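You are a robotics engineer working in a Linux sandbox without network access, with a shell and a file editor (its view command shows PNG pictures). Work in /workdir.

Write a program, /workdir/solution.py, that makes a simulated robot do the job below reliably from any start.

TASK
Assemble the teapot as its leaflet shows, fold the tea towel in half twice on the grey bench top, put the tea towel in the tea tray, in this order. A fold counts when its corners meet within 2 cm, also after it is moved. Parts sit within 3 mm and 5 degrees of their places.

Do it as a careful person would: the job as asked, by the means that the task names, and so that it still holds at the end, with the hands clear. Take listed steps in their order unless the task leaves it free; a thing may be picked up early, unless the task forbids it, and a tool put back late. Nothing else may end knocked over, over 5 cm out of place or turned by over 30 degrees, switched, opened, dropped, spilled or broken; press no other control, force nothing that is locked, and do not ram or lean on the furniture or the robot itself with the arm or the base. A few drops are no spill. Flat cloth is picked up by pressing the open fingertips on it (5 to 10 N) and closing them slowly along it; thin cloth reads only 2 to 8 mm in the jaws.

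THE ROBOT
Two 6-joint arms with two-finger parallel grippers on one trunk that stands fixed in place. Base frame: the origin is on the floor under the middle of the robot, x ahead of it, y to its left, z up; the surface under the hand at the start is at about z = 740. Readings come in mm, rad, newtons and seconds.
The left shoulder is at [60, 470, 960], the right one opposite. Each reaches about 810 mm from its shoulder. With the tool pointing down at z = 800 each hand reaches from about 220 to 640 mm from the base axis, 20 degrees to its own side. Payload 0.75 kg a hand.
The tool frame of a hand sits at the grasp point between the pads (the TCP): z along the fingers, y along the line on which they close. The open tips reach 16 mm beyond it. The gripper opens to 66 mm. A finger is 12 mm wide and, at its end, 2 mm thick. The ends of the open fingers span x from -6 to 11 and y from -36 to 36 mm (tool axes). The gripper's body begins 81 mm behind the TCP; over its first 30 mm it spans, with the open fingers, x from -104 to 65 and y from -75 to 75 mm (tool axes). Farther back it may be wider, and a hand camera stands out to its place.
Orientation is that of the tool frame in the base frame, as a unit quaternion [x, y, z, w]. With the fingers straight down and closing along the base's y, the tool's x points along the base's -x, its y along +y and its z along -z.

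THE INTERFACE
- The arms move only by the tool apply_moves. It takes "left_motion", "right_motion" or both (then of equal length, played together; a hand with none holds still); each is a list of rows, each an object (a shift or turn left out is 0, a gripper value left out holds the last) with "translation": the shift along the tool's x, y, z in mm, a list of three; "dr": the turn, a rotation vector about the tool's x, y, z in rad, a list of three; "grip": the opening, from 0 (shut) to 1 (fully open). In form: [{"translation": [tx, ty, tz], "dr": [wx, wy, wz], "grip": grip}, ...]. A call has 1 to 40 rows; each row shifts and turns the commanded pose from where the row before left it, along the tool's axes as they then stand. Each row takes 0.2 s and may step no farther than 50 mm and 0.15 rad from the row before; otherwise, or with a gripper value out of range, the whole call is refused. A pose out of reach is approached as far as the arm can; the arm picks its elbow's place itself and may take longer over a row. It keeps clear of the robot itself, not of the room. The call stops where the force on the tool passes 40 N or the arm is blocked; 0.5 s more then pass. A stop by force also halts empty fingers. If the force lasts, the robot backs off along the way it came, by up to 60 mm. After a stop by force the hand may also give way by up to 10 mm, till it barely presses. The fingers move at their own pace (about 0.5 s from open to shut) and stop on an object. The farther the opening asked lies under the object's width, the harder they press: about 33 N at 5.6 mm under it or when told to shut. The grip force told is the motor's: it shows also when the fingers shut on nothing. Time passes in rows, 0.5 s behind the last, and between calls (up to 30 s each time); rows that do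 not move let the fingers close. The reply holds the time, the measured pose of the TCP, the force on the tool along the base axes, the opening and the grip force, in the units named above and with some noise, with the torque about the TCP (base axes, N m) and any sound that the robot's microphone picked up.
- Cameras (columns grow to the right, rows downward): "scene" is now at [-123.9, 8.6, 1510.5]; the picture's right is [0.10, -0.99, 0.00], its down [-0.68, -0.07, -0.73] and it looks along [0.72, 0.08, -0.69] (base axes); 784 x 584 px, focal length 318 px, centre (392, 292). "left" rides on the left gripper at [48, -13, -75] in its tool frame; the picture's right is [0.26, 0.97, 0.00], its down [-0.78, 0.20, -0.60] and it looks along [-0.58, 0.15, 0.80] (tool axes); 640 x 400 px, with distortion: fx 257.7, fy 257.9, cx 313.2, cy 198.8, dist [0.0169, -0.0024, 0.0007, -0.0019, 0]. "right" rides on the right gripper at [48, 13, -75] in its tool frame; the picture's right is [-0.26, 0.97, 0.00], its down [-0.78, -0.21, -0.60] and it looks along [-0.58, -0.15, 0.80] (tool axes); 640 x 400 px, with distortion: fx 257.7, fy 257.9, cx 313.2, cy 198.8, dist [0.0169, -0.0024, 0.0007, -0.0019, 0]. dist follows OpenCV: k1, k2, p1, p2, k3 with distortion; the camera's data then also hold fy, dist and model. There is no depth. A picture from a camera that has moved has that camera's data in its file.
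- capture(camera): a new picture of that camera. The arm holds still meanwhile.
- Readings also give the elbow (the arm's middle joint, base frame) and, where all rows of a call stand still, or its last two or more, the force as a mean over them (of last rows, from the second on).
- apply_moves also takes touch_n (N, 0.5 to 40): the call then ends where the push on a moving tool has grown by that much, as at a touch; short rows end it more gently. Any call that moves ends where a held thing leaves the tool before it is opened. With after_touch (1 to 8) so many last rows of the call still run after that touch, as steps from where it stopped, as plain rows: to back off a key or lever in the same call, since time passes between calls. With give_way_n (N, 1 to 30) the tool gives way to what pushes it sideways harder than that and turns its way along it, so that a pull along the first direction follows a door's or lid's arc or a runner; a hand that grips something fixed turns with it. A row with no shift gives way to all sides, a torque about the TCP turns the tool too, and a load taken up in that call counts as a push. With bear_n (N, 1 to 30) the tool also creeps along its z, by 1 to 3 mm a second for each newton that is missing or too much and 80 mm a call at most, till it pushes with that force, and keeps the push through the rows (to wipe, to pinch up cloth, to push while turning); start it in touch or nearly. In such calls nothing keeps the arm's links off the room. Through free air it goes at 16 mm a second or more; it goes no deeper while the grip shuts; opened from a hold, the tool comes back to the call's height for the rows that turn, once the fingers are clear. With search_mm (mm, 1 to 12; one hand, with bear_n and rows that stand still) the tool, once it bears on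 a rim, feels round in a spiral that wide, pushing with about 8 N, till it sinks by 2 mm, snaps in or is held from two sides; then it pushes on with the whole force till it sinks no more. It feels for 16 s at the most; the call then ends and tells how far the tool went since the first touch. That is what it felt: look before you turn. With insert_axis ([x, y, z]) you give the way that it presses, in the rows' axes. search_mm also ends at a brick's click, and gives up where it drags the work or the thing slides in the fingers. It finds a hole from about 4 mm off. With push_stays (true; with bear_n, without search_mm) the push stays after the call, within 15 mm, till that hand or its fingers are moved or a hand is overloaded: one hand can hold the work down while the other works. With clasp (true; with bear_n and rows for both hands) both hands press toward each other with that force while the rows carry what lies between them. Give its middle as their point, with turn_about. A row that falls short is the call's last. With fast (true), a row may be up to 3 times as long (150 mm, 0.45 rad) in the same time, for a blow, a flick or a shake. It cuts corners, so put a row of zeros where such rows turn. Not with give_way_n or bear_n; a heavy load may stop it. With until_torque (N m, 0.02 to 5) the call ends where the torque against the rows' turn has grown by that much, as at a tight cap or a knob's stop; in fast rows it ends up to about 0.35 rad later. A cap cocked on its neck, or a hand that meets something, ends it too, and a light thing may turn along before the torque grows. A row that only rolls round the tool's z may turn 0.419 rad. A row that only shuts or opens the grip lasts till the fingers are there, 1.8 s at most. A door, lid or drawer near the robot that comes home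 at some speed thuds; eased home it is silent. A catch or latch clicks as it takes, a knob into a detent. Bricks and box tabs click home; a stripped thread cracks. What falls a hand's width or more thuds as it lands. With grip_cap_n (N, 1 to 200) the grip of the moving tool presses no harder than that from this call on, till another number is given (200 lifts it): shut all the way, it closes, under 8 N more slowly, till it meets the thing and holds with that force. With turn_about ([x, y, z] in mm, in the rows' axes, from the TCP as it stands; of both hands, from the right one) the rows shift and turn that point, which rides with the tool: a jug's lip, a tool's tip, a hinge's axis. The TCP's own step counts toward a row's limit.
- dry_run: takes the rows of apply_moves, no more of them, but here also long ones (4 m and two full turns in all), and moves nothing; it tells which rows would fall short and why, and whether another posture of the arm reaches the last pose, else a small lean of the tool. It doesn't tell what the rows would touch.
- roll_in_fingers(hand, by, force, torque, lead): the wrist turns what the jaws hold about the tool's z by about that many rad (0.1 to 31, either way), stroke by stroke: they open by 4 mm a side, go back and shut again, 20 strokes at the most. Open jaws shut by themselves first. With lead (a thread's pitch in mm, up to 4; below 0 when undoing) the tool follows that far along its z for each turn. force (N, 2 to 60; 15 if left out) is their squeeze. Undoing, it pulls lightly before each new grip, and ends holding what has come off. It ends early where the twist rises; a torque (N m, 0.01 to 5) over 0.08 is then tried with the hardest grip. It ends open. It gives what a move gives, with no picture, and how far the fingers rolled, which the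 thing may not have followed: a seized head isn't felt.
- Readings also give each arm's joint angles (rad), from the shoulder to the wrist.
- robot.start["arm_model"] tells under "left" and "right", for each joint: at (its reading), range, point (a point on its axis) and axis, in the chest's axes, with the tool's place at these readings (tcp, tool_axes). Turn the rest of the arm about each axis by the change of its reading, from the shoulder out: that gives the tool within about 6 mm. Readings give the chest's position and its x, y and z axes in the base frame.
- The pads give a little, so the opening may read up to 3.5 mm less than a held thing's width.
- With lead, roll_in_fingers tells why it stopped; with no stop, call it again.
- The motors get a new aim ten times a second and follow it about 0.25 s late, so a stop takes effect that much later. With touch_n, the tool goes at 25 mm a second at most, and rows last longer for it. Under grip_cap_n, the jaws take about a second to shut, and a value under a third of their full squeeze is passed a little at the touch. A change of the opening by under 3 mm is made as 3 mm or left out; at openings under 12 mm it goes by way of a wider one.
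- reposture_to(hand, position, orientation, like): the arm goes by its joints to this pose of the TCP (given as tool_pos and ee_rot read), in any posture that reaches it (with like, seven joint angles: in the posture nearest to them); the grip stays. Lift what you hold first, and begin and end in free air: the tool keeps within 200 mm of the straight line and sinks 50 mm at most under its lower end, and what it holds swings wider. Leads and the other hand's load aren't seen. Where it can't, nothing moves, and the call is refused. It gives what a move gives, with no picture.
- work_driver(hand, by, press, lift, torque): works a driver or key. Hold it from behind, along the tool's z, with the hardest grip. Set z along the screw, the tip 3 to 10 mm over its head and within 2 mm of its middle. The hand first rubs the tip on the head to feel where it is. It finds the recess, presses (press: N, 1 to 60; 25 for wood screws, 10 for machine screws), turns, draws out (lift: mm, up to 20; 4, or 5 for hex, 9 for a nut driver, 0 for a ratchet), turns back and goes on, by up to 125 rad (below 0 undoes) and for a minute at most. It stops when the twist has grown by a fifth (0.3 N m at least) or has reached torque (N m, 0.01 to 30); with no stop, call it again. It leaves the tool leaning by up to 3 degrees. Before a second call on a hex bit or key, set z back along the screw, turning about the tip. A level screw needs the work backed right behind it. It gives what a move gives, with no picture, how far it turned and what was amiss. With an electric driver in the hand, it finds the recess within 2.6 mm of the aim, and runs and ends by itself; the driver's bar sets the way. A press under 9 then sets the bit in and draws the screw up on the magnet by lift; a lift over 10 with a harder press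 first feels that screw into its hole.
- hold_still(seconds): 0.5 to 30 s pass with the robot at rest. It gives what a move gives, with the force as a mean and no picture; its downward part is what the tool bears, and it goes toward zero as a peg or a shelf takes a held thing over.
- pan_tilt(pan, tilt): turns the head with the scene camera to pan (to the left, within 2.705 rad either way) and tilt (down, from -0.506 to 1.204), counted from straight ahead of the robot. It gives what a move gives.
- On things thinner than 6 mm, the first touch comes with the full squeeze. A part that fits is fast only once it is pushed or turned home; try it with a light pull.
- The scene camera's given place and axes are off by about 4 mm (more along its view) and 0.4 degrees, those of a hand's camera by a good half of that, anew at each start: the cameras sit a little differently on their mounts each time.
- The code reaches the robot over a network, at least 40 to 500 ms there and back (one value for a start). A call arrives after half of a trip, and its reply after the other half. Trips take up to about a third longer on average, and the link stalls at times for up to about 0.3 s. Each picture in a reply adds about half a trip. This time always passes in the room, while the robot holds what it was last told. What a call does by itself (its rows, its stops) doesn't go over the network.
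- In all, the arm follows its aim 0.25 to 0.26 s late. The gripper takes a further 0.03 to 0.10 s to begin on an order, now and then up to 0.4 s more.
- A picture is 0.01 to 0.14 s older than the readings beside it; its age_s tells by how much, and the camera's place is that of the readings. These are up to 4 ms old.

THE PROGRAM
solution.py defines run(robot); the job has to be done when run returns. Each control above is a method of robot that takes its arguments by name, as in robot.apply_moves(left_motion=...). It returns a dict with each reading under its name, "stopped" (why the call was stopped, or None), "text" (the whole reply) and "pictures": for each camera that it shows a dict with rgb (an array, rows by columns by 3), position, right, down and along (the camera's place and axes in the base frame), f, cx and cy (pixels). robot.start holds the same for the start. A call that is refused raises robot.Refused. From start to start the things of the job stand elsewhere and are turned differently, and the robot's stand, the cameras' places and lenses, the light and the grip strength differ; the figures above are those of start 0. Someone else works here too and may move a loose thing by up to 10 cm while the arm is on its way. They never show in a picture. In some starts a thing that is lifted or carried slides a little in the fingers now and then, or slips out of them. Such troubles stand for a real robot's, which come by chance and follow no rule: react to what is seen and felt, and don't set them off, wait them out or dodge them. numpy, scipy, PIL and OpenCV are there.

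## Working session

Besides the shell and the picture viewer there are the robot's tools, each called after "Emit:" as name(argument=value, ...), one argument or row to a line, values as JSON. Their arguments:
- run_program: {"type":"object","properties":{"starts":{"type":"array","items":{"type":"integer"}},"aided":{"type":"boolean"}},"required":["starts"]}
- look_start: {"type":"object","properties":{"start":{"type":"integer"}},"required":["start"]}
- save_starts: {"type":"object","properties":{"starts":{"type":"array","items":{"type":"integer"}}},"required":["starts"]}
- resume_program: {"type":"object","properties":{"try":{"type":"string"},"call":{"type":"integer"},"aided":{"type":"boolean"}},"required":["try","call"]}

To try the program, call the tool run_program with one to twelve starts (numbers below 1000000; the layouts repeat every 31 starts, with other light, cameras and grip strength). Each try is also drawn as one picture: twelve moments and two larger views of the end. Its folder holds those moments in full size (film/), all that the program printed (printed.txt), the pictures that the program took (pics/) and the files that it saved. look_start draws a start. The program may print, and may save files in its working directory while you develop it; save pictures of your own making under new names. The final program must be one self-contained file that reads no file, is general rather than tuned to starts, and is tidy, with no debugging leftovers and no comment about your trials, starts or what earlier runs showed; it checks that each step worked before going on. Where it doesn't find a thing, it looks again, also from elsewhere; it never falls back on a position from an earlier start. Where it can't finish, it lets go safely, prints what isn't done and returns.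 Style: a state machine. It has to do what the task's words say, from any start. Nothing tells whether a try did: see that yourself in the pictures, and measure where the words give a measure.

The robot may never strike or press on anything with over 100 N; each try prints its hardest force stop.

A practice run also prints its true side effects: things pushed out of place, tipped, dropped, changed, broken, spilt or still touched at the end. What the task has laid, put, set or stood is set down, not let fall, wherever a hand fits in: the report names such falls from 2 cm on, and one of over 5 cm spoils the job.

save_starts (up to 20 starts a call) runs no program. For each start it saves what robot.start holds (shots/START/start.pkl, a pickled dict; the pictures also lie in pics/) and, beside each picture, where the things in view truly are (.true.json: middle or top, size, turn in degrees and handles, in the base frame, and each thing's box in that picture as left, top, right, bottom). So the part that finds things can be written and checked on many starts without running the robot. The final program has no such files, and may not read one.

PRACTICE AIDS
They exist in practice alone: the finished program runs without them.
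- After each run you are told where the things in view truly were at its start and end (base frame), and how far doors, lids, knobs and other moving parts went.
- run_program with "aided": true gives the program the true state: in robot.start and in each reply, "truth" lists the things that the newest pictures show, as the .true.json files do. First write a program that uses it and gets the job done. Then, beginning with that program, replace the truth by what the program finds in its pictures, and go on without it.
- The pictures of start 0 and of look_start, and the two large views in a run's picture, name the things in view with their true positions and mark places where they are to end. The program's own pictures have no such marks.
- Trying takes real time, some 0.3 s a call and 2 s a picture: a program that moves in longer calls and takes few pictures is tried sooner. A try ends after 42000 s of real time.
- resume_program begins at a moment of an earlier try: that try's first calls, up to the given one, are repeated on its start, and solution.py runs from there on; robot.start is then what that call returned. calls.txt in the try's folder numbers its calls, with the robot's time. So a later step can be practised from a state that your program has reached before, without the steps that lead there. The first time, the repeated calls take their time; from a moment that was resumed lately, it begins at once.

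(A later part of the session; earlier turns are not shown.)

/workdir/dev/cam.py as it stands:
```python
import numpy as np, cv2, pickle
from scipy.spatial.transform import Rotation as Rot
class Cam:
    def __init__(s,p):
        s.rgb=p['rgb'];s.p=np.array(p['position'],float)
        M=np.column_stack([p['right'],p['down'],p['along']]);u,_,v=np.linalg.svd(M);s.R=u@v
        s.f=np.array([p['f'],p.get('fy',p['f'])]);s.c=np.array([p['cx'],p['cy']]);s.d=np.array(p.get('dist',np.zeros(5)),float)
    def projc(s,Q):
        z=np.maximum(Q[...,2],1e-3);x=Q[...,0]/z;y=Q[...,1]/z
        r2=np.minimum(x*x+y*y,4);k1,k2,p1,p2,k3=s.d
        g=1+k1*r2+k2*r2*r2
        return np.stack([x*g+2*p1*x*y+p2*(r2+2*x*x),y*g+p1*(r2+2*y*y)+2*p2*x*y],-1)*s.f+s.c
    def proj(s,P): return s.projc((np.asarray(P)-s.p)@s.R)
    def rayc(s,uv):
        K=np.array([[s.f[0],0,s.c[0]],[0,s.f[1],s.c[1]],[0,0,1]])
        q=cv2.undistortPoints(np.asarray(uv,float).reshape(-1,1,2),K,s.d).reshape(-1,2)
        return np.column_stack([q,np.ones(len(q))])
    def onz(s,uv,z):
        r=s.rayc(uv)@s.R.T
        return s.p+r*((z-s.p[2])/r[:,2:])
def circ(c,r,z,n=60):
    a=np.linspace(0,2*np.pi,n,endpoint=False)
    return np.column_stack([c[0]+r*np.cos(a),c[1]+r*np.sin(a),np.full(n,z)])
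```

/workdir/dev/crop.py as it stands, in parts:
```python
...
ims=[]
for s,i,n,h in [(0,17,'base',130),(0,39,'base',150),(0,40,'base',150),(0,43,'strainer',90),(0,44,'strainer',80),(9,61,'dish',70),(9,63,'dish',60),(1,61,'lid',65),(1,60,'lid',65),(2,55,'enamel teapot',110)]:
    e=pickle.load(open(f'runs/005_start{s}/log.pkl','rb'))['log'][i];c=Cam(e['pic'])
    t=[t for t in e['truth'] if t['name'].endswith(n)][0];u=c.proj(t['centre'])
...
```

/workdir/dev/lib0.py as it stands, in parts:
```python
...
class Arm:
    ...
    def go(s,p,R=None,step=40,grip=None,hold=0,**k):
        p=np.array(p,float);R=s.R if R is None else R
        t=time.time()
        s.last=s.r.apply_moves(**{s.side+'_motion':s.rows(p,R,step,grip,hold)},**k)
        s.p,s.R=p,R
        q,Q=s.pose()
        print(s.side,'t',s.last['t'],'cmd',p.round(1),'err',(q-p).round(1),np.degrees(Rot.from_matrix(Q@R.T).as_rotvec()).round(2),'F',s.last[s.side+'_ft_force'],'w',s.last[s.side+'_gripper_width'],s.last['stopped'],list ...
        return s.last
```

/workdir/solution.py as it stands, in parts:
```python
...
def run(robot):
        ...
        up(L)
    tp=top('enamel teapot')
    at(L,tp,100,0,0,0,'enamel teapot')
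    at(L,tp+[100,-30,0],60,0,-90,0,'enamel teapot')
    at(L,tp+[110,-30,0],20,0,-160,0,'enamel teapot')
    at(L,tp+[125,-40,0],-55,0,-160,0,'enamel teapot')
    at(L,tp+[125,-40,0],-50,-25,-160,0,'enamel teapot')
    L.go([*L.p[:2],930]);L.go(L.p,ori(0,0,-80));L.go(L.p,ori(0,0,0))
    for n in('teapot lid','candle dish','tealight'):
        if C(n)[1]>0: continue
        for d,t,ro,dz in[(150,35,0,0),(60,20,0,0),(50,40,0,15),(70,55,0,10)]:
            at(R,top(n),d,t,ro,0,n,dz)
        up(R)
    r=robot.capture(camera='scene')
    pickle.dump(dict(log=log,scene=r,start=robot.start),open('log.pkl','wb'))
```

View /workdir/pics/a.png

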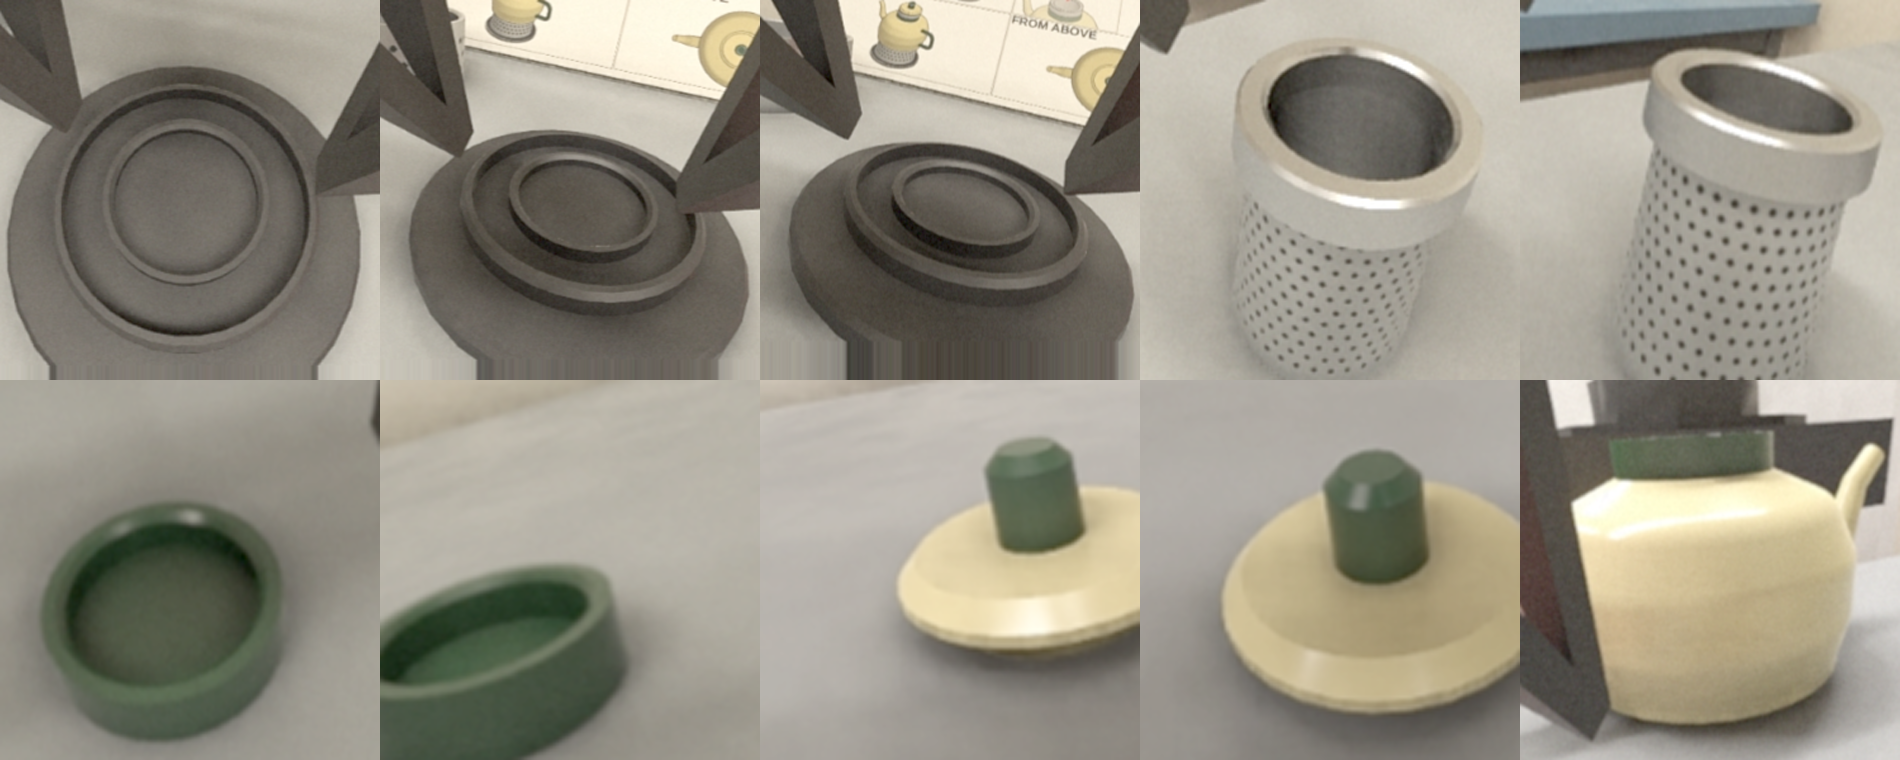

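```bash
mkdir -p /workdir/src; cd /workdir; cat > dev/ba.py <<'E'
import sys;sys.path.insert(0,'dev')
from cam import *
from scipy.optimize import least_squares
from scipy.sparse import lil_matrix
np.set_printoptions(precision=2,suppress=True,linewidth=200)
PROF={
'base':[(0,0),(60,0),(60,6),(44,6),(44,11.5),(42.5,13),(41,13),(41,6),(28,6),(28,10),(26.5,10),(25,8.5),(25,6),(0,6)],
'dish':[(0,0),(24,0),(24,13),(21.5,13),(20,11.5),(20,3),(0,3)],
'tealight':[(0,0),(19,0),(19,16),(0,16)],
'ring':[(45,0),(49,0),(49,45),(46.5,45),(45,43.5)],
'strainer':[(0,0),(24,0),(24,55),(29,55),(29,67),(22.5,67),(21,65.5),(21,3),(0,3)],
'lid':[(0,0),(20,0),(20,7),(30,7),(30,9),(24,13),(8,15),(8,29),(5.5,32),(0,32)],
'teapot':[(0,0),(43,0),(43,6),(50,8),(57,22),(61,40),(59,56),(52,68),(40,77),(29,82),(29,92),(26.5,92),(25,90.5),(25,82),(50,50),(40,10),(0,10)],
}
PROF={k:np.array(v,float) for k,v in PROF.items()}
import os
if os.path.exists('dev/prof.pkl'): PROF=pickle.load(open('dev/prof.pkl','rb'))
CREASE={'tealight':[2],'teapot':[9],'lid':[6],'dish':[2],'ring':[2],'strainer':[4],'base':[6,9]}
def solid(P):
    m=np.zeros((420,280),'u1');cv2.fillPoly(m,[np.round((P+[0,2])*4).astype('i4')],1)
    m[:,0]=m[:,2];m[:,1]=m[:,2]
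    return cv2.erode(m,np.ones((3,3)))>0
def hidden(S,X,eye):
    d=eye-X;d/=np.linalg.norm(d,axis=1)[:,None]
    t0=np.maximum((-(X-[0,0,30])*d).sum(1)-80,1.2)
    Q=X[:,None]+d[:,None]*(t0[:,None]+np.arange(0,160,1.))[...,None]
    r=np.minimum(np.hypot(Q[...,0],Q[...,1])*4+.5,279).astype(int);z=np.clip((Q[...,2]+2)*4+.5,0,419).astype(int)
    return S[z,r].any(1)
def outline(name,P,eye,step):
    D=np.hypot(*eye[:2]);a0=np.arctan2(eye[1],eye[0]);n=len(P);out=[]
    E=np.roll(P,-1,0)-P;N=np.column_stack([E[:,1],-E[:,0]])
    for i,(r,z) in enumerate(P):
        if r<1: continue
        ph=np.linspace(-np.pi,np.pi,int(2*np.pi*r/step)+4,endpoint=False)
        f=[N[j,0]*(D*np.cos(ph)-r)+N[j,1]*(eye[2]-z)>0 for j in(i-1,i)]
        convex=E[i-1,0]*E[i,1]-E[i-1,1]*E[i,0]>0
        k=(f[0]!=f[1])&convex
        if i in CREASE.get(name,[]): k|=f[0]&f[1]
        out+=[(i,0,a0+p,0) for p in ph[k]]
        if abs(N[i,0])>1e-3 and P[(i+1)%n,0]>1:
            m=int(np.hypot(*E[i])/step+.5)
            for t in (np.arange(m)+.5)/max(m,1):
                rr,zz=P[i]+t*E[i];c=(rr-N[i,1]/N[i,0]*(eye[2]-zz))/D
                if abs(c)<.95 and N[i,0]>0: out+=[(i,t,a0+s*np.arccos(c),1) for s in(1,-1)]
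    return np.array(out)
def xyz(P,o):
    i=o[:,0].astype(int);E=np.roll(P,-1,0)-P;q=P[i]+E[i]*o[:,1:2];c,s=np.cos(o[:,2]),np.sin(o[:,2])
    X=np.column_stack([q[:,0]*c,q[:,0]*s,q[:,1]])
    T=np.where(o[:,3:]>0,np.column_stack([E[i,0]*c,E[i,0]*s,E[i,1]]),np.column_stack([-s,c,0*c]))
    return X,T/np.linalg.norm(T,axis=1)[:,None]
def edge(g,uv,nr,reach):
    s=np.arange(-reach-1,reach+1.01,.5);tg=nr[:,::-1]*[1,-1];v=0
    for k in(-1,0,1):
        P=((uv+tg*k)[:,None]+nr[:,None]*s[None,:,None]).astype('f4')
        v=v+cv2.remap(g,P[...,0],P[...,1],cv2.INTER_CUBIC,borderMode=cv2.BORDER_REPLICATE)/3
    d=np.linalg.norm(v[:,2:]-v[:,:-2],axis=2);a,b,c=d[:,:-2],d[:,1:-1],d[:,2:];s=s[2:-2]
    w=np.sqrt(b)*((b>=a)&(b>c))*np.exp(-.5*(s/reach*1.5)**2);k=w.argmax(1);i=np.arange(len(k))
    a,b,c=a[i,k],b[i,k],c[i,k]
    return s[k]+.5*np.clip(.5*(a-c)/(a-2*b+c-1e-9),-1,1),b*(w[i,k]>0)
MOUNT={'left':([47.72,-12.53,-76.33],[-0.5437,-0.4186,1.2640]),'right':([48.93,12.48,-74.88],[-0.4482,-0.5821,1.7588])}
MM=np.array([[-0.47,-0.38,-0.59,-0.24,-0.04,-0.04],[0.67,0.29,-1.49,0.04,0.04,0.25],[-0.48,1.63,-0.95,-0.43,-0.13,-0.12],[0.45,-0.62,-1.23,0.04,-0.06,0.36],[-1.38,3.3,4.48,-0.21,0.22,-0.03],[0.68,0.98,-1.44,0.,0.22,0.19],[0.56,-0.47,-0.29,-0.34,-0.03,-0.21],[-2.2,-4.03,-0.18,0.22,-0.32,-0.01]])+[0,0,1.5,0,0,0]
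def load():
    V=[]
    for k,s in enumerate((0,1,2,9)):
        d=pickle.load(open(f'runs/005_start{s}/log.pkl','rb'))['log']
        for i,e in enumerate(d):
            n=e['side'];j=n=='right'
            if i in(0,7):
                m=(e['pic']['rgb'].mean(2)<75).astype('u1');_,lab=cv2.connectedComponents(m)
                m=np.isin(lab,[lab[390,170 if j else 30],lab[380,560 if j else 480]])&(lab>0)
                m=cv2.morphologyEx(m.astype('u1'),cv2.MORPH_CLOSE,np.ones((71,71)))
                e['fm']=cv2.dilate(m,np.ones((13,13)))
            if i<14: continue
            c=Cam(e['pic']);c.s=s;c.i=i;c.side=n;c.read=e['read'];c.cmd=e['cmd'];c.fm=d[7*j]['fm']
            c.g=cv2.GaussianBlur(60*np.log(c.rgb.astype('f4')+25),(0,0),.7)
            c.things={t['name'].split()[-1]:np.array([*t['centre'][:2],740.]) for t in e['truth'] if t['name'].split()[-1] in PROF}
            t,r=MOUNT[n];Rm=Rot.from_rotvec(r).as_matrix()
            c.tR=c.R@Rm.T;c.tp=c.p-c.tR@t;m=MM[2*k+j]
            c.mp=t+m[:3];c.mR=Rot.from_rotvec(m[3:]/57.3).as_matrix()@Rm
            c.x=np.zeros(6);V.append(c)
    return V
def setp(c,x):
    R=Rot.from_rotvec(x[3:]/57.3).as_matrix()@c.tR;c.p=c.tp+x[:3]+R@c.mp;c.R=R@c.mR
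def points(c,name,pos,SOL):
    eye=c.p-pos[name];dist=np.linalg.norm(eye)
    if dist>650: return
    o=outline(name,PROF[name],eye,dist/258*5);X,T=xyz(PROF[name],o);W=X+pos[name]
    u=c.proj(W);t=c.proj(W+T*.1)-u;n=t[:,::-1]*[1,-1];n/=np.linalg.norm(n,axis=1)[:,None]+1e-12
    ok=(u[:,0]>5)&(u[:,0]<634)&(u[:,1]>5)&(u[:,1]<394)&((W-c.p)@c.R[:,2]>20)
    ok[ok]=c.fm[u[ok,1].astype(int),u[ok,0].astype(int)]==0
    for k in pos:
        if ok.any() and np.linalg.norm(pos[k]-c.p)<dist+1: ok[ok]=~hidden(SOL[k],W[ok]-pos[k],c.p-pos[k])
    if ok.sum()>=15: return o[ok],u[ok],n[ok]
def coarse(c,u,n,rad):
    gx=cv2.Sobel(c.g,-1,1,0)/8;gy=cv2.Sobel(c.g,-1,0,1)/8
    S=np.mgrid[-rad:rad+1,-rad:rad+1].reshape(2,-1).T
    P=np.round(u[None]+S[:,None]).astype(int);x=np.clip(P[...,0],0,639);y=np.clip(P[...,1],0,399)
    a=np.linalg.norm(gx[y,x]*n[:,:1]+gy[y,x]*n[:,1:],axis=2);b=np.linalg.norm(gx[y,x]*n[:,1:]-gy[y,x]*n[:,:1],axis=2)
    return S[(np.clip((a-b)/(a+3),0,1)*(c.fm[y,x]==0)).mean(1).argmax()]
if __name__=='__main__':
    V=load();SOL={k:solid(p) for k,p in PROF.items()}
    OFF={}
    key=lambda c,n:(c.s,n,*c.things[n][:2])
    for c in V:
        for n in c.things: OFF[key(c,n)]=np.zeros(2)
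    pos=lambda c:{n:p+[*OFF[key(c,n)],0] for n,p in c.things.items()}
    PR=np.array([5,5,5,2.5,2.5,2.5])
    prev={}
    for c in V:
        c.x=prev.get((c.s,c.side),np.zeros(6))
        for rad in (22,8):
            setp(c,c.x);ob=[]
            for n in c.things:
                r=points(c,n,pos(c),SOL)
                if r is not None:
                    u=r[1]+coarse(c,r[1],r[2],rad);o,b=edge(c.g,u,r[2],4)
                    ob.append((xyz(PROF[n],r[0])[0]+c.things[n],u+r[2]*o[:,None],r[2]*np.clip(b/6,0,1)[:,None]*(.3 if n=='teapot' else 1)))
            def f(x):
                setp(c,x);return np.concatenate([((c.proj(W)-u)*n).sum(1) for W,u,n in ob]+[x/PR*3])
            c.x=least_squares(f,c.x,loss='cauchy',f_scale=2).x
        if len(ob)>2: prev[c.s,c.side]=c.x*.8
    names=list(PROF);P0={k:v.copy() for k,v in PROF.items()}
    keys=list(OFF);oi={k:6*len(V)+2*i for i,k in enumerate(keys)};pi={};N=6*len(V)+2*len(keys)
    for n in names: pi[n]=N;N+=PROF[n].size
    for it,reach in enumerate([4,4,4,3,3,3,3,2,2,2,2,2]):
        SOL={k:solid(p) for k,p in PROF.items()}
        H=np.zeros((N,N));g=np.zeros(N);allr=[]
        for vi,c in enumerate(V):
            setp(c,c.x);ps=pos(c);c.n={};c.H=np.diag(1/PR**2)
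            for n in c.things:
                setp(c,c.x);r=points(c,n,ps,SOL)
                if r is None: continue
                o,u,nr=r;d,b=edge(c.g,u,nr,reach);W=xyz(PROF[n],o)[0]+ps[n]
                JW=np.stack([((c.proj(W+e*.01)-u)*nr).sum(1)/.01 for e in np.eye(3)],1)
                Jc=np.hstack([-JW,-np.cross(W-c.tp-c.x[:3],JW)/57.3])
                Jp=np.zeros((len(o),len(PROF[n]),2));i=o[:,0].astype(int);jr=np.column_stack([JW[:,0]*np.cos(o[:,2])+JW[:,1]*np.sin(o[:,2]),JW[:,2]]);k=np.arange(len(o))
                Jp[k,i]+=jr*(1-o[:,1:2]);Jp[k,(i+1)%len(PROF[n])]+=jr*o[:,1:2]
                J=np.hstack([Jc,JW[:,:2],Jp.reshape(len(o),-1)]);ix=np.r_[6*vi:6*vi+6,oi[key(c,n)]:oi[key(c,n)]+2,pi[n]:pi[n]+PROF[n].size]
                w=np.clip(b/6,0,1)/(1+(d/(reach/4))**2)
                H[np.ix_(ix,ix)]+=J.T@(J*w[:,None]);g[ix]+=J.T@(w*d);allr.append(d[b>3]);c.n[n]=(len(d),np.mean((abs(d)<.8)&(b>1.5)));c.H+=Jc.T@(Jc*w[:,None])
            ix=np.r_[6*vi:6*vi+6];H[ix,ix]+=1/PR**2;g[ix]-=c.x/PR**2
        for k in keys:
            w=1/(5 if k[1]=='teapot' else .1)**2;ix=np.r_[oi[k]:oi[k]+2];H[ix,ix]+=w;g[ix]-=OFF[k]*w
        for n in names:
            P=P0[n];w=np.full(P.shape,1/1.5**2);w[P[:,1]==P[:,1].max(),1]=1e5;w[P[:,1]==0,1]=1e5;w[P[:,0]==0,0]=1e5;w[P[:,0]==P[:,0].max(),0]=1e2
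            ix=np.r_[pi[n]:pi[n]+P.size];H[ix,ix]+=w.ravel()+1;g[ix]-=(w*(PROF[n]-P)).ravel()
            for a in range(len(P)):
                b=(a+1)%len(P)
                for q in(0,1):
                    if P[a,q]==P[b,q]:
                        ix=[pi[n]+2*a+q,pi[n]+2*b+q];H[np.ix_(ix,ix)]+=1e5*np.array([[1,-1],[-1,1]]);g[ix]-=1e5*(PROF[n][a,q]-PROF[n][b,q])*np.array([1,-1])
        dx=np.linalg.solve(H,g)
        for vi,c in enumerate(V): c.x=c.x+dx[6*vi:6*vi+6]
        for k in keys: OFF[k]+=dx[oi[k]:oi[k]+2]
        for n in names: PROF[n]+=dx[pi[n]:pi[n]+PROF[n].size].reshape(-1,2)
        print(reach,np.median(abs(np.concatenate(allr))))
    for n in names: print(n,PROF[n].round(1).tolist())
    print({k[:2]:v for k,v in OFF.items() if abs(v).max()>.5})
    out=[]
    for c in V:
        setp(c,c.x);im=cv2.resize(c.rgb[...,::-1],None,fx=2,fy=2)
        for n in c.things:
            r=points(c,n,pos(c),SOL)
            if r is not None:
                for u in r[1]: cv2.circle(im,(int(u[0]*2+1),int(u[1]*2+1)),1,(255,0,255),-1)
        cv2.imwrite(f'/tmp/ba_{c.s}_{c.i}.png',im)
        out.append(dict(s=c.s,i=c.i,side=c.side,x=c.x,H=c.H,n=c.n,read=c.read,cmd=c.cmd,tp=c.tp,tR=c.tR))
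    pickle.dump(out,open('dev/ba.pkl','wb'))
E
time python3 dev/ba.py; python3 -c "
import pickle,numpy as np
np.set_printoptions(precision=1,suppress=True,linewidth=200)
for v in pickle.load(open('dev/ba.pkl','rb')):
    if v['s']==2: print(v['i'],v['x'],np.sqrt(np.diag(np.linalg.inv(v['H']))).max().round(1),np.array(v['read'][v['side']+'_joint angles'])[[0,1,3,4,5,6]],' '.join(f'{k[:4]}{b:.1f}' for k,(a,b) in v['n'].items()))
"
```

```text
4 0.6522242277860641
4 0.46161187067627907
4 0.4281899966299534
3 0.3757338374853134
3 0.3385179191827774
3 0.31551075726747513
3 0.3369673043489456
2 0.3038642704486847
2 0.28049546480178833
2 0.28748176991939545
2 0.25729265064001083
2 0.24891672283411026
base [[0.0, 0.0], [59.8, 0.0], [59.8, 4.3], [42.9, 4.3], [42.9, 4.6], [40.8, 13.0], [41.1, 13.0], [41.1, 6.0], [28.0, 6.0], [28.0, 10.8], [27.9, 10.8], [26.1, 6.1], [26.1, 4.8], [0.0, 4.8]]
dish [[0.0, 0.0], [23.7, 0.0], [23.7, 13.0], [20.5, 13.0], [19.5, 10.9], [19.5, 3.0], [0.0, 3.0]]
tealight [[0.0, -0.0], [18.8, -0.0], [18.8, 16.0], [0.0, 16.0]]
ring [[46.1, 0.0], [48.8, -0.0], [48.8, 45.0], [45.9, 45.0], [46.1, 43.7]]
strainer [[0.0, 0.0], [24.4, 0.0], [24.4, 55.8], [28.9, 55.8], [28.9, 67.0], [22.3, 67.0], [21.7, 65.6], [21.7, 3.0], [0.0, 3.0]]
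lid [[0.0, 0.0], [18.5, 0.0], [18.5, 8.2], [29.9, 8.2], [29.9, 10.2], [25.7, 14.2], [8.6, 14.1], [8.6, 28.9], [5.7, 32.0], [0.0, 32.0]]
teapot [[0.0, -0.0], [47.9, -0.0], [47.9, 6.0], [51.0, 6.5], [60.4, 22.7], [61.1, 39.7], [60.8, 50.8], [53.0, 67.7], [40.0, 75.5], [28.7, 80.0], [28.7, 92.0], [26.2, 92.0], [25.6, 91.5], [25.6, 78.5], [50.0, 50.0], [40.0, 10.0], [0.0, 10.0]]
{(0, 'teapot'): array([-0.5 , -0.89]), (1, 'teapot'): array([3.79, 4.59]), (2, 'teapot'): array([-0.67, -0.81])}
14 [ 1.4 -4.9  0.7  1.5  0.3 -1.7] 1.0 [ 0.3  0.3  1.5  0.   1.3 -0. ] base0.8 ring0.4 stra0.5
15 [ 2.7 -3.1  0.6  1.3  0.9 -1.4] 0.7 [ 0.3  0.4  1.6  0.   1.2 -0. ] base0.8 ring0.5 stra0.4
16 [ 0.2  0.3  0.5  0.1  0.1 -2.7] 0.3 [ 0.3  0.5  1.6  0.   1.  -0. ] base0.9 ring0.7 stra0.8
17 [-0.2 -0.1 -0.1  0.1 -0.2 -2.7] 0.2 [ 0.3  0.6  1.7  0.   0.9 -0. ] base0.9 ring1.0 stra0.5
18 [ 0.4  0.2  0.5  0.   0.2 -2.6] 0.2 [ 0.3  0.5  1.7  0.   1.  -0. ] base0.9 ring0.7 stra0.8
19 [ 0.3  0.6  0.3 -0.   0.1 -2.7] 0.4 [ 0.3  0.4  1.6  0.   1.2 -0. ] base0.9 ring0.8 stra0.8
20 [ 0.   0.4  0.4  0.1 -0.  -2.5] 0.7 [ 0.3  0.4  1.5  0.   1.3 -0. ] base0.9 ring0.8 stra0.8
21 [-1.1 -0.6 -0.2  0.3 -0.2 -2.4] 1.0 [ 0.3  0.3  1.5  0.   1.3 -0.8] base0.8 dish0.7 ring0.8
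22 [-0.  -0.8  0.2  0.4  0.4 -2.5] 1.1 [ 0.3  0.3  1.5  0.   1.3 -1.6] base0.7 teap0.8
23 [-2.2 -1.4  0.2  0.8 -0.1 -2.4] 0.5 [ 0.3  0.3  1.5  0.   1.3 -2.4] base0.7 dish0.8 teap0.8 stra0.6
24 [-0.8 -0.2 -0.2  0.2 -0.1 -2.4] 1.0 [ 0.3  0.3  1.5  0.   1.3 -0.8] base0.8 dish0.6 ring0.8
25 [-0.1 -4.   0.   1.3 -0.1 -2.1] 0.9 [ 0.3  0.3  1.5  0.   1.3 -0. ] base0.9 ring0.4 stra0.6
26 [-0.   1.2  0.9  0.1 -0.2 -2.5] 0.8 [0.3 0.3 1.5 0.  1.3 0.8] base0.8 ring0.8 stra0.9
27 [-0.3  0.9  0.3  0.4 -0.2 -2.4] 0.4 [0.3 0.3 1.5 0.  1.3 1.6] base0.8 ring0.7 teap0.8 stra0.8
28 [-1.3  0.9  0.   0.5 -0.2 -2.5] 0.8 [0.3 0.3 1.5 0.  1.3 2.3] base0.7 ring0.8 teap0.7 stra0.8
29 [-0.   0.8  0.4  0.1 -0.1 -2.6] 0.7 [ 0.3  0.3  1.5  0.   1.3 -0. ] base0.9 ring0.8 stra0.8
30 [-1.7  0.4  0.5 -0.5 -0.5 -2.4] 1.0 [ 0.3  0.7  0.9  0.   1.8 -0. ] base0.7 ring0.6 stra0.8
31 [ 0.2  0.4  0.3  0.  -0.1 -2.6] 0.7 [ 0.3  0.4  1.5  0.   1.3 -0. ] base0.9 ring0.7 stra0.8
32 [ 0.2  0.4  0.6  0.6 -0.1 -2.6] 0.5 [ 0.3  0.   2.   0.   0.9 -0. ] base0.9 ring0.8 stra0.7
33 [ 0.7 -0.5  0.9  1.2 -0.1 -2.4] 0.4 [ 0.3 -0.2  2.4  0.   0.4 -0. ] base0.9 ring0.8 stra0.8
34 [-0.5 -3.7  1.3  1.6 -0.2 -1.9] 0.6 [ 0.3  0.   2.   0.   0.9 -0. ] base0.8 ring0.4 stra0.5
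35 [ 1.2 -0.5  1.3  1.2  0.3 -2.2] 0.3 [ 0.6  0.1  2.  -0.4  0.9  1.1] base0.8 dish0.8 ring0.7 teap1.0 stra0.8
36 [-2.5 -0.7 -0.5  0.5 -1.  -2.4] 0.7 [ 0.   0.1  2.   0.4  0.9 -1.1] base0.8 dish0.5 ring0.8
37 [ 0.4  0.2  0.6  0.6 -0.  -2.7] 0.2 [ 0.3  0.2  2.   0.   0.7 -0. ] base0.8 ring0.9 stra0.8
38 [ 0.3 -0.7  0.1  0.7  0.  -2.6] 0.1 [ 0.3  0.4  2.   0.   0.5 -0. ] base0.8 ring1.0 stra0.6
39 [-0.2 -2.1 -0.1  1.3  0.1 -0.6] 0.4 [ 0.3  0.4  2.2  0.   0.  -0. ] base0.8 ring0.4
40 [-0.2 -2.3  0.2  1.6 -0.  -2. ] 0.2 [ 0.3  0.4  2.3 -0.  -0.3  0. ] base0.8 ring0.8
41 [-0.5  0.8  0.4  0.3 -0.1 -2.6] 0.5 [-0.   0.1  1.9  0.   1.1 -0. ] base0.8 ring0.8 stra0.5
42 [ 0.2 -0.2  0.7  0.5  0.2 -2.6] 0.3 [-0.   0.2  2.   0.   0.8 -0. ] base0.8 ring0.8 stra0.7
43 [ 0.5 -1.   0.8  1.3  0.3 -2.5] 0.2 [ 0.   0.1  2.4  0.   0.2 -0. ] base0.9 ring0.7 stra0.9
44 [ 4.4 -3.6  5.6  1.2  1.8 -0.3] 2.5 [-0.1  0.6  1.2  0.   1.3  0. ] ring0.5
45 [ 2.  -0.6  1.1  0.1  1.9 -0. ] 2.5 [-0.1  0.7  1.3  0.   1.1  0. ] ring0.6
46 [ 0.3 -2.2  0.9  1.   0.1 -0.3] 2.4 [-0.1  0.5  1.8  0.   0.3 -0. ] ring0.6
47 [ 0.9 -3.2  0.   1.8  0.2 -0.9] 2.3 [-0.1  0.4  2.2 -0.  -0.3  0. ] ring0.8
48 [ 0.2 -2.1  0.2  2.1  0.1 -2.1] 0.3 [-0.1  0.5  2.3  0.  -0.7  0. ] ring0.8 stra0.8
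49 [-0.3 -0.  -0.   0.5 -0.2 -2.4] 0.4 [ 0.4 -0.3  2.2 -0.   1.2  0. ] base0.8 dish0.4 teap0.9 stra0.6
50 [-0.4  0.  -0.1  0.4 -0.1 -2.5] 0.2 [ 0.4 -0.1  2.4 -0.   0.8  0. ] base0.9 dish0.3 teap0.9
51 [-0.6  0.3  0.5  0.3 -0.1 -2.4] 0.3 [ 0.4 -0.2  2.2  0.   1.1 -0. ] base0.8 dish0.3 teap0.9
52 [-0.7  0.6 -0.   0.5 -0.2 -2.5] 0.2 [0.3 0.2 1.9 0.  1.  1.6] base0.8 ring0.8 teap0.9 stra0.7
53 [-1.5  0.7 -0.2  0.5 -0.2 -2.5] 0.4 [0.3 0.3 1.9 0.  0.9 2.8] base0.9 teap0.8
54 [-0.2  0.2  0.6  0.4  0.7 -2.5] 0.2 [0.3 0.5 1.9 0.  0.8 2.8] base0.7 teap0.6
55 [-1.2  1.7 -0.  -0.5  0.3 -2.3] 0.2 [0.3 0.7 1.6 0.  1.3 2.8] base0.7 teap0.7
56 [ 2.1 -9.2 -0.   3.3  0.4 -2.2] 1.5 [ 0.3  0.5  1.5 -0.   0.5  0. ] teal0.8 lid1.0
57 [ 1.4 -5.2  0.6  4.2  0.5 -0.5] 0.5 [ 0.3  1.1  0.6 -0.   1.1  0. ] teal0.6 lid1.0
58 [  4.6 -13.3   1.1   3.    0.7  -2.5] 0.4 [ 0.3  0.8  1.3 -0.   0.4  0. ] teal0.8 lid1.0
59 [  2.3 -18.    8.1   3.5   1.1  -4.1] 0.8 [ 0.3  0.8  1.6  0.1 -0.1 -0.1] teal0.7 lid0.3
60 [-1.1 -4.9  0.9  1.1 -0.9 -1.8] 3.4 [ 0.1  0.7  1.3 -0.   0.6  0. ] teal0.8
61 [ -0.9 -11.6   2.2   1.6  -0.5  -1.6] 2.4 [ 0.1  0.9  1.1 -0.   0.4  0. ] teal0.8
62 [  0.7 -19.3   0.4   1.9  -0.7  -5. ] 2.3 [ 0.1  0.9  1.5  0.  -0.1 -0. ] teal0.7
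real	0m46.915s
user	0m45.474s
sys	0m1.612s
```

```bash
cd /workdir; cat > dev/errfit.py <<'E'
import pickle,numpy as np
from scipy.spatial.transform import Rotation as Rot
np.set_printoptions(precision=1,suppress=True,linewidth=200)
V=pickle.load(open('dev/ba.pkl','rb'))
def jac(m,q):
    R=np.eye(3);t=np.zeros(3);A=[];P=[]
    for j in(0,1,3,4,5,6):
        a=np.array(m['axis'][j]);p=np.array(m['point'][j]);A.append(R@a);P.append(R@p+t)
        r=Rot.from_rotvec(a*(q[j]-m['at'][j])).as_matrix();t=t+R@(p-r@p);R=R@r
    tcp=R@m['tcp']+t
    return np.vstack([np.cross(A,tcp-np.array(P)).T/57.3,np.array(A).T]),tcp+[0,0,960],R@np.array(m['tool_axes']).T
for s in(0,1,2,9):
    M=pickle.load(open(f'shots/{s}/start.pkl','rb'))['arm_model']
    for side in('left','right'):
        W=[v for v in V if v['s']==s and v['side']==side and v['n'] and min(b for a,b in v['n'].values())>.62]
        Js=[jac(M[side],v['read'][side+'_joint angles'])[0] for v in W]
        w=np.ones(len(W))
        for it in range(8):
            H=sum(k*J.T@v['H']@J for k,J,v in zip(w,Js,W))+np.eye(6)*.2;g=sum(k*J.T@v['H']@v['x'] for k,J,v in zip(w,Js,W));d=np.linalg.solve(H,g)
            chi=np.array([(v['x']-J@d)@v['H']@(v['x']-J@d)/sum(a for a,b in v['n'].values()) for J,v in zip(Js,W)]);w=1/(1+chi/.5)
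        fk=np.array([jac(M[side],v['read'][side+'_joint angles'])[1]-v['tp'] for v in W])
        print(s,side,len(W),'offsets',np.round(d,2).tolist(),'px rms',np.sqrt(np.median(chi)).round(2),'fk',abs(fk).max(0))
        if s in(0,) or side=='right':
            for v,J,c in zip(W,Js,chi): print('  ',v['i'],v['x'],v['x']-J@d,np.sqrt(c).round(1),np.sqrt(np.diag(np.linalg.inv(v['H']))).max().round(1))
E
python3 dev/errfit.py
```

```text
0 left 37 offsets [-0.64, -0.46, 0.68, 1.69, -1.29, 0.2] px rms 0.65 fk [0.6 0.7 0.8]
   14 [ 0.6 -0.2  0.5 -1.8 -1.1  1.2] [-0.7  0.5  0.2 -0.1 -0.2 -0.1] 0.1 1.0
   15 [ 0.6 -0.5  0.  -1.7 -1.2  1.4] [-0.7 -0.1 -0.4 -0.  -0.2 -0.1] 0.3 0.9
   17 [ 0.5  0.3  0.1 -1.5 -1.4 -0. ] [-0.9 -0.  -0.8 -0.1 -0.4 -1.8] 0.7 2.5
   18 [-0.2 -0.1 -0.1 -1.5 -1.6 -0. ] [-1.5  0.1 -0.7 -0.  -0.6 -1.7] 0.7 2.5
   19 [-0.  -0.7 -0.  -1.5 -1.4  1.5] [-1.4 -0.2 -0.4  0.1 -0.5 -0. ] 0.2 0.9
   20 [ 0.8 -0.6  0.2 -1.8 -1.1  1.2] [-0.6  0.1  0.  -0.1 -0.2 -0.1] 0.2 0.9
   21 [ 1.4 -0.9  0.  -1.8 -0.8  1.3] [ 0.  -0.2 -0.2 -0.1  0.1  0. ] 0.6 0.8
   22 [-0.3 -1.2 -0.  -1.7 -1.1  1.4] [-1.7 -0.5 -0.3  0.  -0.2  0.1] 0.7 1.5
   24 [-1.4 -2.   0.  -1.5 -1.7  1.4] [-2.8 -1.3 -0.2  0.2 -0.7  0.1] 0.4 0.8
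   25 [ 1.  -0.5  0.1 -1.8 -1.1  1.2] [-0.4  0.2 -0.2 -0.1 -0.1 -0.1] 0.2 0.9
   26 [ 0.2  0.1  0.4 -1.7 -1.3  1.3] [-1.2  0.8  0.2 -0.  -0.4  0. ] 0.4 0.7
   27 [ 0.6 -0.  -0.2 -1.5 -1.1  1.3] [-0.9  0.7 -0.4  0.2 -0.1  0. ] 0.7 0.5
   28 [-0.4  0.   0.3 -1.6 -1.1  1.3] [-1.8  0.7  0.1  0.1 -0.2  0.1] 1.1 0.5
   29 [ 0.8 -0.5 -0.1 -1.7 -1.2  1.2] [-0.6  0.2 -0.3 -0.  -0.2 -0.1] 0.1 0.9
   30 [ 0.9 -0.4 -1.6 -1.6 -1.   0.8] [-1.6 -0.5 -1.7  0.1 -0.1  0.1] 1.0 0.9
   31 [ 0.9 -0.7  0.1 -1.7 -1.1  1.2] [-0.5 -0.  -0.2 -0.  -0.1 -0. ] 0.1 0.9
   33 [ 0.8  2.1  2.6 -1.6 -1.1  1.7] [ 0.5  0.5  1.5 -0.1 -0.1 -0.1] 1.2 0.4
   34 [ 1.5  0.5  1.7 -1.8 -1.   1.5] [ 0.7  0.6  1.1 -0.1  0.  -0.1] 0.8 0.7
   35 [-1.3 -0.7 -0.3 -1.9 -0.8  1.2] [-0.6 -0.   1.   0.1 -0.3  0. ] 0.8 0.6
   36 [ 1.9  2.5  2.1 -1.6 -1.3  1.8] [-0.1  1.3  0.4 -0.4 -0.1 -0.2] 0.4 0.7
   37 [ 0.4  1.1  1.4 -1.5 -1.3  1.8] [-0.4  0.1  0.2 -0.1 -0.3 -0. ] 0.4 0.6
   38 [ 0.8  2.5  1.3 -1.4 -1.1  0.2] [-0.2  0.6 -0.3 -0.1 -0.1 -1.8] 0.4 2.5
   39 [ 0.9  5.7  2.6 -1.  -0.7  0.6] [ 0.3  0.8 -0.  -0.1  0.3 -1.7] 0.3 2.4
   40 [ 0.3  6.1  3.2 -1.  -0.8  2. ] [ 0.1 -0.2 -0.1 -0.   0.2 -0.4] 0.6 0.1
   41 [ 1.5  2.4 -0.5 -1.3 -1.8  1.3] [ 0.2  1.9 -1.1 -0.4 -0.1 -0. ] 0.6 0.7
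   42 [ 1.1  2.2  0.2 -1.1 -1.6  1.7] [ 0.1  1.1 -0.8 -0.3  0.   0. ] 0.8 0.3
   43 [-1.2  4.3  2.9 -1.  -1.1  2.1] [ 0.1  1.   0.7 -0.3  0.4  0. ] 1.0 0.3
   44 [-3.3  6.6  3.6 -0.6 -1.5  2.1] [ 0.4  0.9  0.2 -0.2 -0.1 -0.2] 0.8 0.4
   45 [-4.6  8.   4.3 -0.2 -1.3  2.1] [ 0.5  0.9  0.2 -0.1 -0.1 -0.2] 0.5 0.6
   46 [-2.5  5.2  3.  -0.7 -1.9  3.9] [ 1.5 -1.   1.1 -0.2 -0.7  1.5] 3.5 3.1
   47 [-2.3  8.3  4.2 -1.9 -1.5  3.7] [ 1.   2.2  1.  -1.2 -0.1  1.5] 3.1 0.8
   49 [-8.6  8.   4.9  0.7 -2.1  2.2] [-1.8 -0.9 -1.   0.4 -1.  -0.2] 0.8 2.3
   50 [-8.   8.1  5.8  0.3 -1.3  2.3] [-1.3 -0.7 -0.3 -0.1 -0.3 -0. ] 1.0 2.3
   51 [-4.5  6.   4.9  0.8 -1.3  2.7] [-0.5 -2.7 -1.4 -0.1 -0.4  0.5] 0.4 1.3
   52 [-4.1  6.1  4.5  0.7 -1.5  2.9] [-0.2 -2.7 -1.6 -0.1 -0.6  0.6] 0.5 1.3
   54 [ 1.  11.4 -0.2  1.3 -1.4  4.7] [ 5.3  2.4 -4.   1.4 -0.3  2.2] 1.9 1.0
   57 [-7.2  7.8  1.8 -0.5  4.2  3. ] [ 0.9 -0.1  1.9 -0.3  3.6  0.2] 2.9 3.1
0 right 7 offsets [0.82, -0.25, 0.73, -1.53, -1.56, 2.85] px rms 0.42 fk [0.4 0.9 0.8]
   58 [-1.1  5.8  1.7  0.8 -0.4 -0.8] [ 0.9 -0.1  0.9  0.   0.4  0.1] 0.4 1.0
   59 [-3.6  6.9  2.8  0.7  0.1 -0.9] [-0.8 -0.2  1.5 -0.2  0.8 -0.3] 0.4 0.5
   60 [-9.1  8.5  3.5  1.3 -0.4 -0.7] [-4.   0.1  1.2 -0.3 -0.  -0.9] 0.4 0.9
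   61 [-1.9  6.6  2.4  0.1 -1.  -1.1] [-1.3  0.7  1.6 -0.4 -0.  -0.3] 0.3 1.5
   62 [-1.4  4.5 -0.1 -1.3 -2.5  0.5] [-2.5 -0.7 -0.2 -1.1 -1.3  1.9] 1.5 2.5
   63 [-0.5  6.2  1.6  0.5 -0.7  1. ] [ 0.6 -1.4  0.2 -0.3  0.2  1.4] 0.6 2.4
   64 [-2.2  9.3  1.7  1.6 -1.   0.6] [ 0.7 -0.2 -0.8  0.  -0.3  0.2] 0.4 1.0
1 left 24 offsets [0.36, -0.09, 0.0, -0.71, -0.08, 1.86] px rms 0.5 fk [0.5 0.6 0.7]
1 right 7 offsets [1.34, 0.82, -1.13, -3.78, 1.11, 2.3] px rms 0.79 fk [0.3 0.4 0.6]
   58 [ 0.9  7.8 -1.3 -2.2  0.9  1.3] [-0.1  0.5  1.  -0.2  0.5 -0.2] 0.8 1.7
   59 [ 0.4  4.7 -1.8 -2.7  0.1  0.5] [ 0.5  0.3  1.   0.1 -0.  -0.3] 1.3 2.5
   60 [ 0.4 11.4 -2.5 -1.8  1.2  1.9] [ 0.8  0.2  1.1 -0.3  0.8 -0.1] 0.8 0.5
   61 [-0.7 17.6 -3.6 -0.7  1.1  3.1] [ 0.   0.4  0.8 -0.2  0.4  0. ] 0.5 0.5
   65 [-2.2 11.2 -2.9 -0.1  0.7  4. ] [ 0.4 -5.  -1.1  0.4  0.5  0.8] 2.2 1.7
   66 [ 4.5 12.9  2.9 -0.3 -1.6  2.3] [ 1.2 -1.   0.6  0.2  0.4  0.2] 0.4 1.1
   68 [-0.4 15.1  0.5  0.6 -0.5  3.9] [ 0.5 -2.9 -0.   0.6  0.4  0.8] 0.8 1.2
2 left 24 offsets [0.2, -0.0, -0.11, -0.41, 0.18, -2.23] px rms 0.46 fk [0.5 0.5 0.5]
2 right 5 offsets [-1.71, 0.02, -0.28, 4.69, 0.2, -1.85] px rms 0.44 fk [0.4 0.3 0.6]
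   56 [ 2.1 -9.2 -0.   3.3  0.4 -2.2] [-1.5 -0.5 -1.   0.3 -0.6 -0. ] 0.2 1.5
   58 [  4.6 -13.3   1.1   3.    0.7  -2.5] [-0.4 -0.7  0.2  0.2 -0.2  0.1] 0.4 0.4
   60 [-1.1 -4.9  0.9  1.1 -0.9 -1.8] [-2.4  5.  -0.2 -2.1 -1.1  0.3] 0.7 3.4
   61 [ -0.9 -11.6   2.2   1.6  -0.5  -1.6] [-2.4  1.5  1.1 -1.4 -0.6  0.7] 1.0 2.4
   62 [  0.7 -19.3   0.4   1.9  -0.7  -5. ] [-1.7  1.7 -0.6 -0.  -0.8 -1.3] 0.4 2.3
9 left 38 offsets [-1.05, 0.43, -0.96, 2.2, 2.05, -1.28] px rms 0.95 fk [0.5 0.5 0.9]
9 right 8 offsets [-0.82, -0.76, 1.62, 2.27, -2.86, 0.71] px rms 0.53 fk [0.6 0.5 1.1]
   56 [ 0.2 -5.7  4.   3.  -1.1 -2.4] [-0.5 -1.4  1.8  0.3  0.2  0.3] 0.5 1.2
   58 [ 1.  -7.   4.5  2.6 -1.1 -2.8] [-0.2 -0.2  0.6  0.1  0.3  0.1] 0.3 0.3
   59 [  0.6 -10.7   6.    2.2  -1.2  -3.2] [ 0.5  0.2  0.  -0.   0.2  0. ] 0.3 0.4
   60 [ 0.2 -3.2  6.2  1.5 -1.1 -3.6] [ 0.8  2.   3.7 -0.6  0.8 -0.7] 1.0 1.8
   61 [ 1.2 -3.4  3.6  2.  -0.7 -3. ] [-0.5 -0.2  1.8 -0.1  1.2 -0.3] 1.1 0.6
   62 [-1.1 -9.8  6.3  1.6 -0.7 -1.5] [-0.5 -1.3  2.1 -0.1  1.2  1.7] 0.5 2.4
   63 [ -5.  -11.4   7.7   1.6  -1.7  -3. ] [-2.4 -0.5  1.3 -0.1  0.3  0.2] 0.5 2.5
   64 [ 0.1 -4.7  6.1  3.1 -0.4 -2.5] [-1.5 -0.2  3.7  0.2  0.5  0.3] 0.9 1.8
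```

```bash
cd /workdir
cat > dev/lib1.py <<'E'
import numpy as np, pickle, time
from scipy.spatial.transform import Rotation as Rot
np.set_printoptions(precision=1,suppress=True,linewidth=200)
DOWN=np.diag([-1.,1,-1])
def Rx(a): return Rot.from_rotvec([a,0,0]).as_matrix()
def Rz(a): return Rot.from_rotvec([0,0,a]).as_matrix()
def Ry(a): return Rot.from_rotvec([0,a,0]).as_matrix()
SH={'left':np.array([60,470.,960]),'right':np.array([60,-470.,960])}
L1,L2,L3=305.85,300.,199.7
def fk(side,q):
    U=Rz(q[0])@Ry(q[1]);F=U@Ry(q[2]);R=F@Rz(q[3])@Ry(q[4])@Rz(q[5])
    return SH[side]+L1*U[:,2]+L2*F[:,2]+L3*R[:,2],R
def ik(side,p,R):
    w=p-L3*R[:,2]-SH[side];d=np.linalg.norm(w)
    e=np.arccos(np.clip((d*d-L1*L1-L2*L2)/(2*L1*L2),-1,1));a=np.arctan2(w[1],w[0])
    s=np.arctan2(np.hypot(w[0],w[1]),w[2])-np.arctan2(L2*np.sin(e),L1+L2*np.cos(e))
    W=(Rz(a)@Ry(s+e)).T@R;r=np.arctan(W[1,2]/(W[0,2]+1e-12));W=Rz(-r)@W
    return np.array([a,s,e,r,np.arctan2(W[0,2],W[2,2]),np.arctan2(W[1,0],W[1,1])])
class Arm:
    def __init__(s,rig,side):
        s.g=rig;s.side=side;s.p,s.R=s.pose()
    def pose(s): return np.array(s.g.last[s.side+'_tool_pos']),Rot.from_quat(s.g.last[s.side+'_ee_rot']).as_matrix()
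    def ori(s,p,tilt=0,head=None):
        d=np.array(p[:2])-SH[s.side][:2];a=np.arctan2(d[1],d[0])
        return Rz(a)@Ry(-np.radians(tilt))@Rz(0 if head is None else np.radians(head)-a)@DOWN
    def rows(s,poses,grip=None):
        o=[]
        for p,R in poses:
            o.append({'translation':(s.R.T@(p-s.p)).tolist(),'dr':Rot.from_matrix(s.R.T@R).as_rotvec().tolist()});s.p,s.R=np.array(p,float),R
            if grip is not None:o[-1]['grip']=grip
        return o
    def line(s,p,R=None,step=30,n=None):
        p=np.array(p,float);R=s.R if R is None else R;rv=Rot.from_matrix(s.R.T@R).as_rotvec()
        n=n or int(max(1,np.ceil(np.linalg.norm(p-s.p)/step),np.ceil(np.linalg.norm(rv)/0.13)))
        return [(s.p+(p-s.p)*t,s.R@Rot.from_rotvec(rv*t).as_matrix()) for t in np.arange(1,n+1)/n]
    def go(s,p,R=None,step=30,grip=None,hold=0,**k):
        return s.g.play({s:s.rows(s.line(p,R,step),grip)+[{}]*hold},**k)
    def show(s,tag=''):
        r=s.g.last;q,Q=s.pose()
        print(tag,s.side,r['t'],'at',q,'err',q-s.p,np.degrees(Rot.from_matrix(Q@s.R.T).as_rotvec()),'F',r[s.side+'_ft_force'],'w',r[s.side+'_gripper_width'],r[s.side+'_grip_force'])
class Rig:
    def __init__(s,robot):
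        s.r=robot;s.last=robot.start;s.L=Arm(s,'left');s.R=Arm(s,'right')
    def note(s,r):
        x=[l for l in r['text'].split('\n') if not l.startswith(('t:','left_','right_','chest','head')) and 'joints allow' not in l]
        if x: print('   TEXT',r['stopped'] is not None,x)
    def play(s,m,**k):
        s.last=r=s.r.apply_moves(**{a.side+'_motion':v for a,v in m.items()},**k);s.note(r)
        if 'now the measured' in r['text']:
            for a in m: a.p,a.R=a.pose()
        return r
    def repost(s,a,p,R):
        s.last=s.r.reposture_to(hand=a.side,position=list(map(float,p)),orientation=Rot.from_matrix(R).as_quat().tolist());a.p,a.R=np.array(p,float),R;s.note(s.last)
    def cap(s,*cs):
        for c in cs: r=s.r.capture(camera=c)
        return r
    def towel(s):
        t=[t for t in s.cap('scene')['truth'] if 'towel' in t['name']][0];print('TOWEL',{k:v for k,v in t.items() if k not in('name','corners')});return np.array(t['own_corners'])
E
cp dev/lib1.py solution.py; cat >> solution.py <<'E'
def run(robot):
    g=Rig(robot);L,R=g.L,g.R
    T={t['name']:t for t in robot.start['truth']}
    for a,y in((L,500),(R,-500)):
        g.repost(a,[380,y,1000],a.ori([380,y]));a.show('repost');a.go(a.p,hold=3);a.show('still')
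    if T['tea towel']['centre'][0]!=385:
        rng=np.random.default_rng(1);log=[]
        for a,pts in((L,[(300,450,0),(460,400,0),(600,450,0),(680,650,30)]),(R,[(400,-400,0),(700,-400,35)])):
            for x,y,t in pts:
                a.go([x,y,900],a.ori([x,y],t),hold=3);q0=ik(a.side,a.p,a.R)
                for k in [1,2,3,2.5,2,1.5,1,.5,0,-.5,-1,-2,-2.1,-2.2,-2.3,-1.5,-1,-.5,0,.5,1,1.1,1.2,1.3]:
                    q=q0+k*np.array([.008,.018,.015,.012,.012,.012]);g.play({a:a.rows([fk(a.side,q)])+[{}]*2})
                    log.append((a.side,q,ik(a.side,*a.pose()),g.last[a.side+'_joint angles'],g.last[a.side+'_ft_force']))
        pickle.dump(log,open('log.pkl','wb'))
        R.go([900,-400,900]);R.show('far');R.go(R.p,hold=2);R.show('far');L.show('other')
        return
    c=g.towel()
    p=c[2]+[-25,-25,0]
    L.go([p[0],p[1],800],L.ori(p,0,0),grip=.5,hold=2);L.show();g.cap('left')
    L.go([p[0],p[1],735],step=5,touch_n=3);L.show('touch');R.show('other')
    g.play({L:[{}]*5},bear_n=7);L.show('bear');g.cap('left')
    g.play({L:[{}]*3});L.show('after')
    g.play({L:[{}]*3+[{'grip':x} for x in np.linspace(.45,0,10)]+[{}]*2},bear_n=7);L.show('closed');g.cap('left')
    L.go(L.p+[0,0,40],step=10);L.show('lift');g.cap('left');g.towel()
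    L.go(L.p+[-50,-50,100],step=15);L.show('lift');g.cap('left');g.towel()
    L.go(L.p+[-100,-100,0],step=15);L.show('lift');g.cap('left');g.towel()
    L.go(L.p+[-80,-80,-110],step=15);L.show('lift');g.cap('left');g.towel()
    L.go(L.p,grip=.5,hold=3);g.cap('left');L.go(L.p+[0,0,150]);g.cap('left');g.towel()
E
```

```text
(no output)
```

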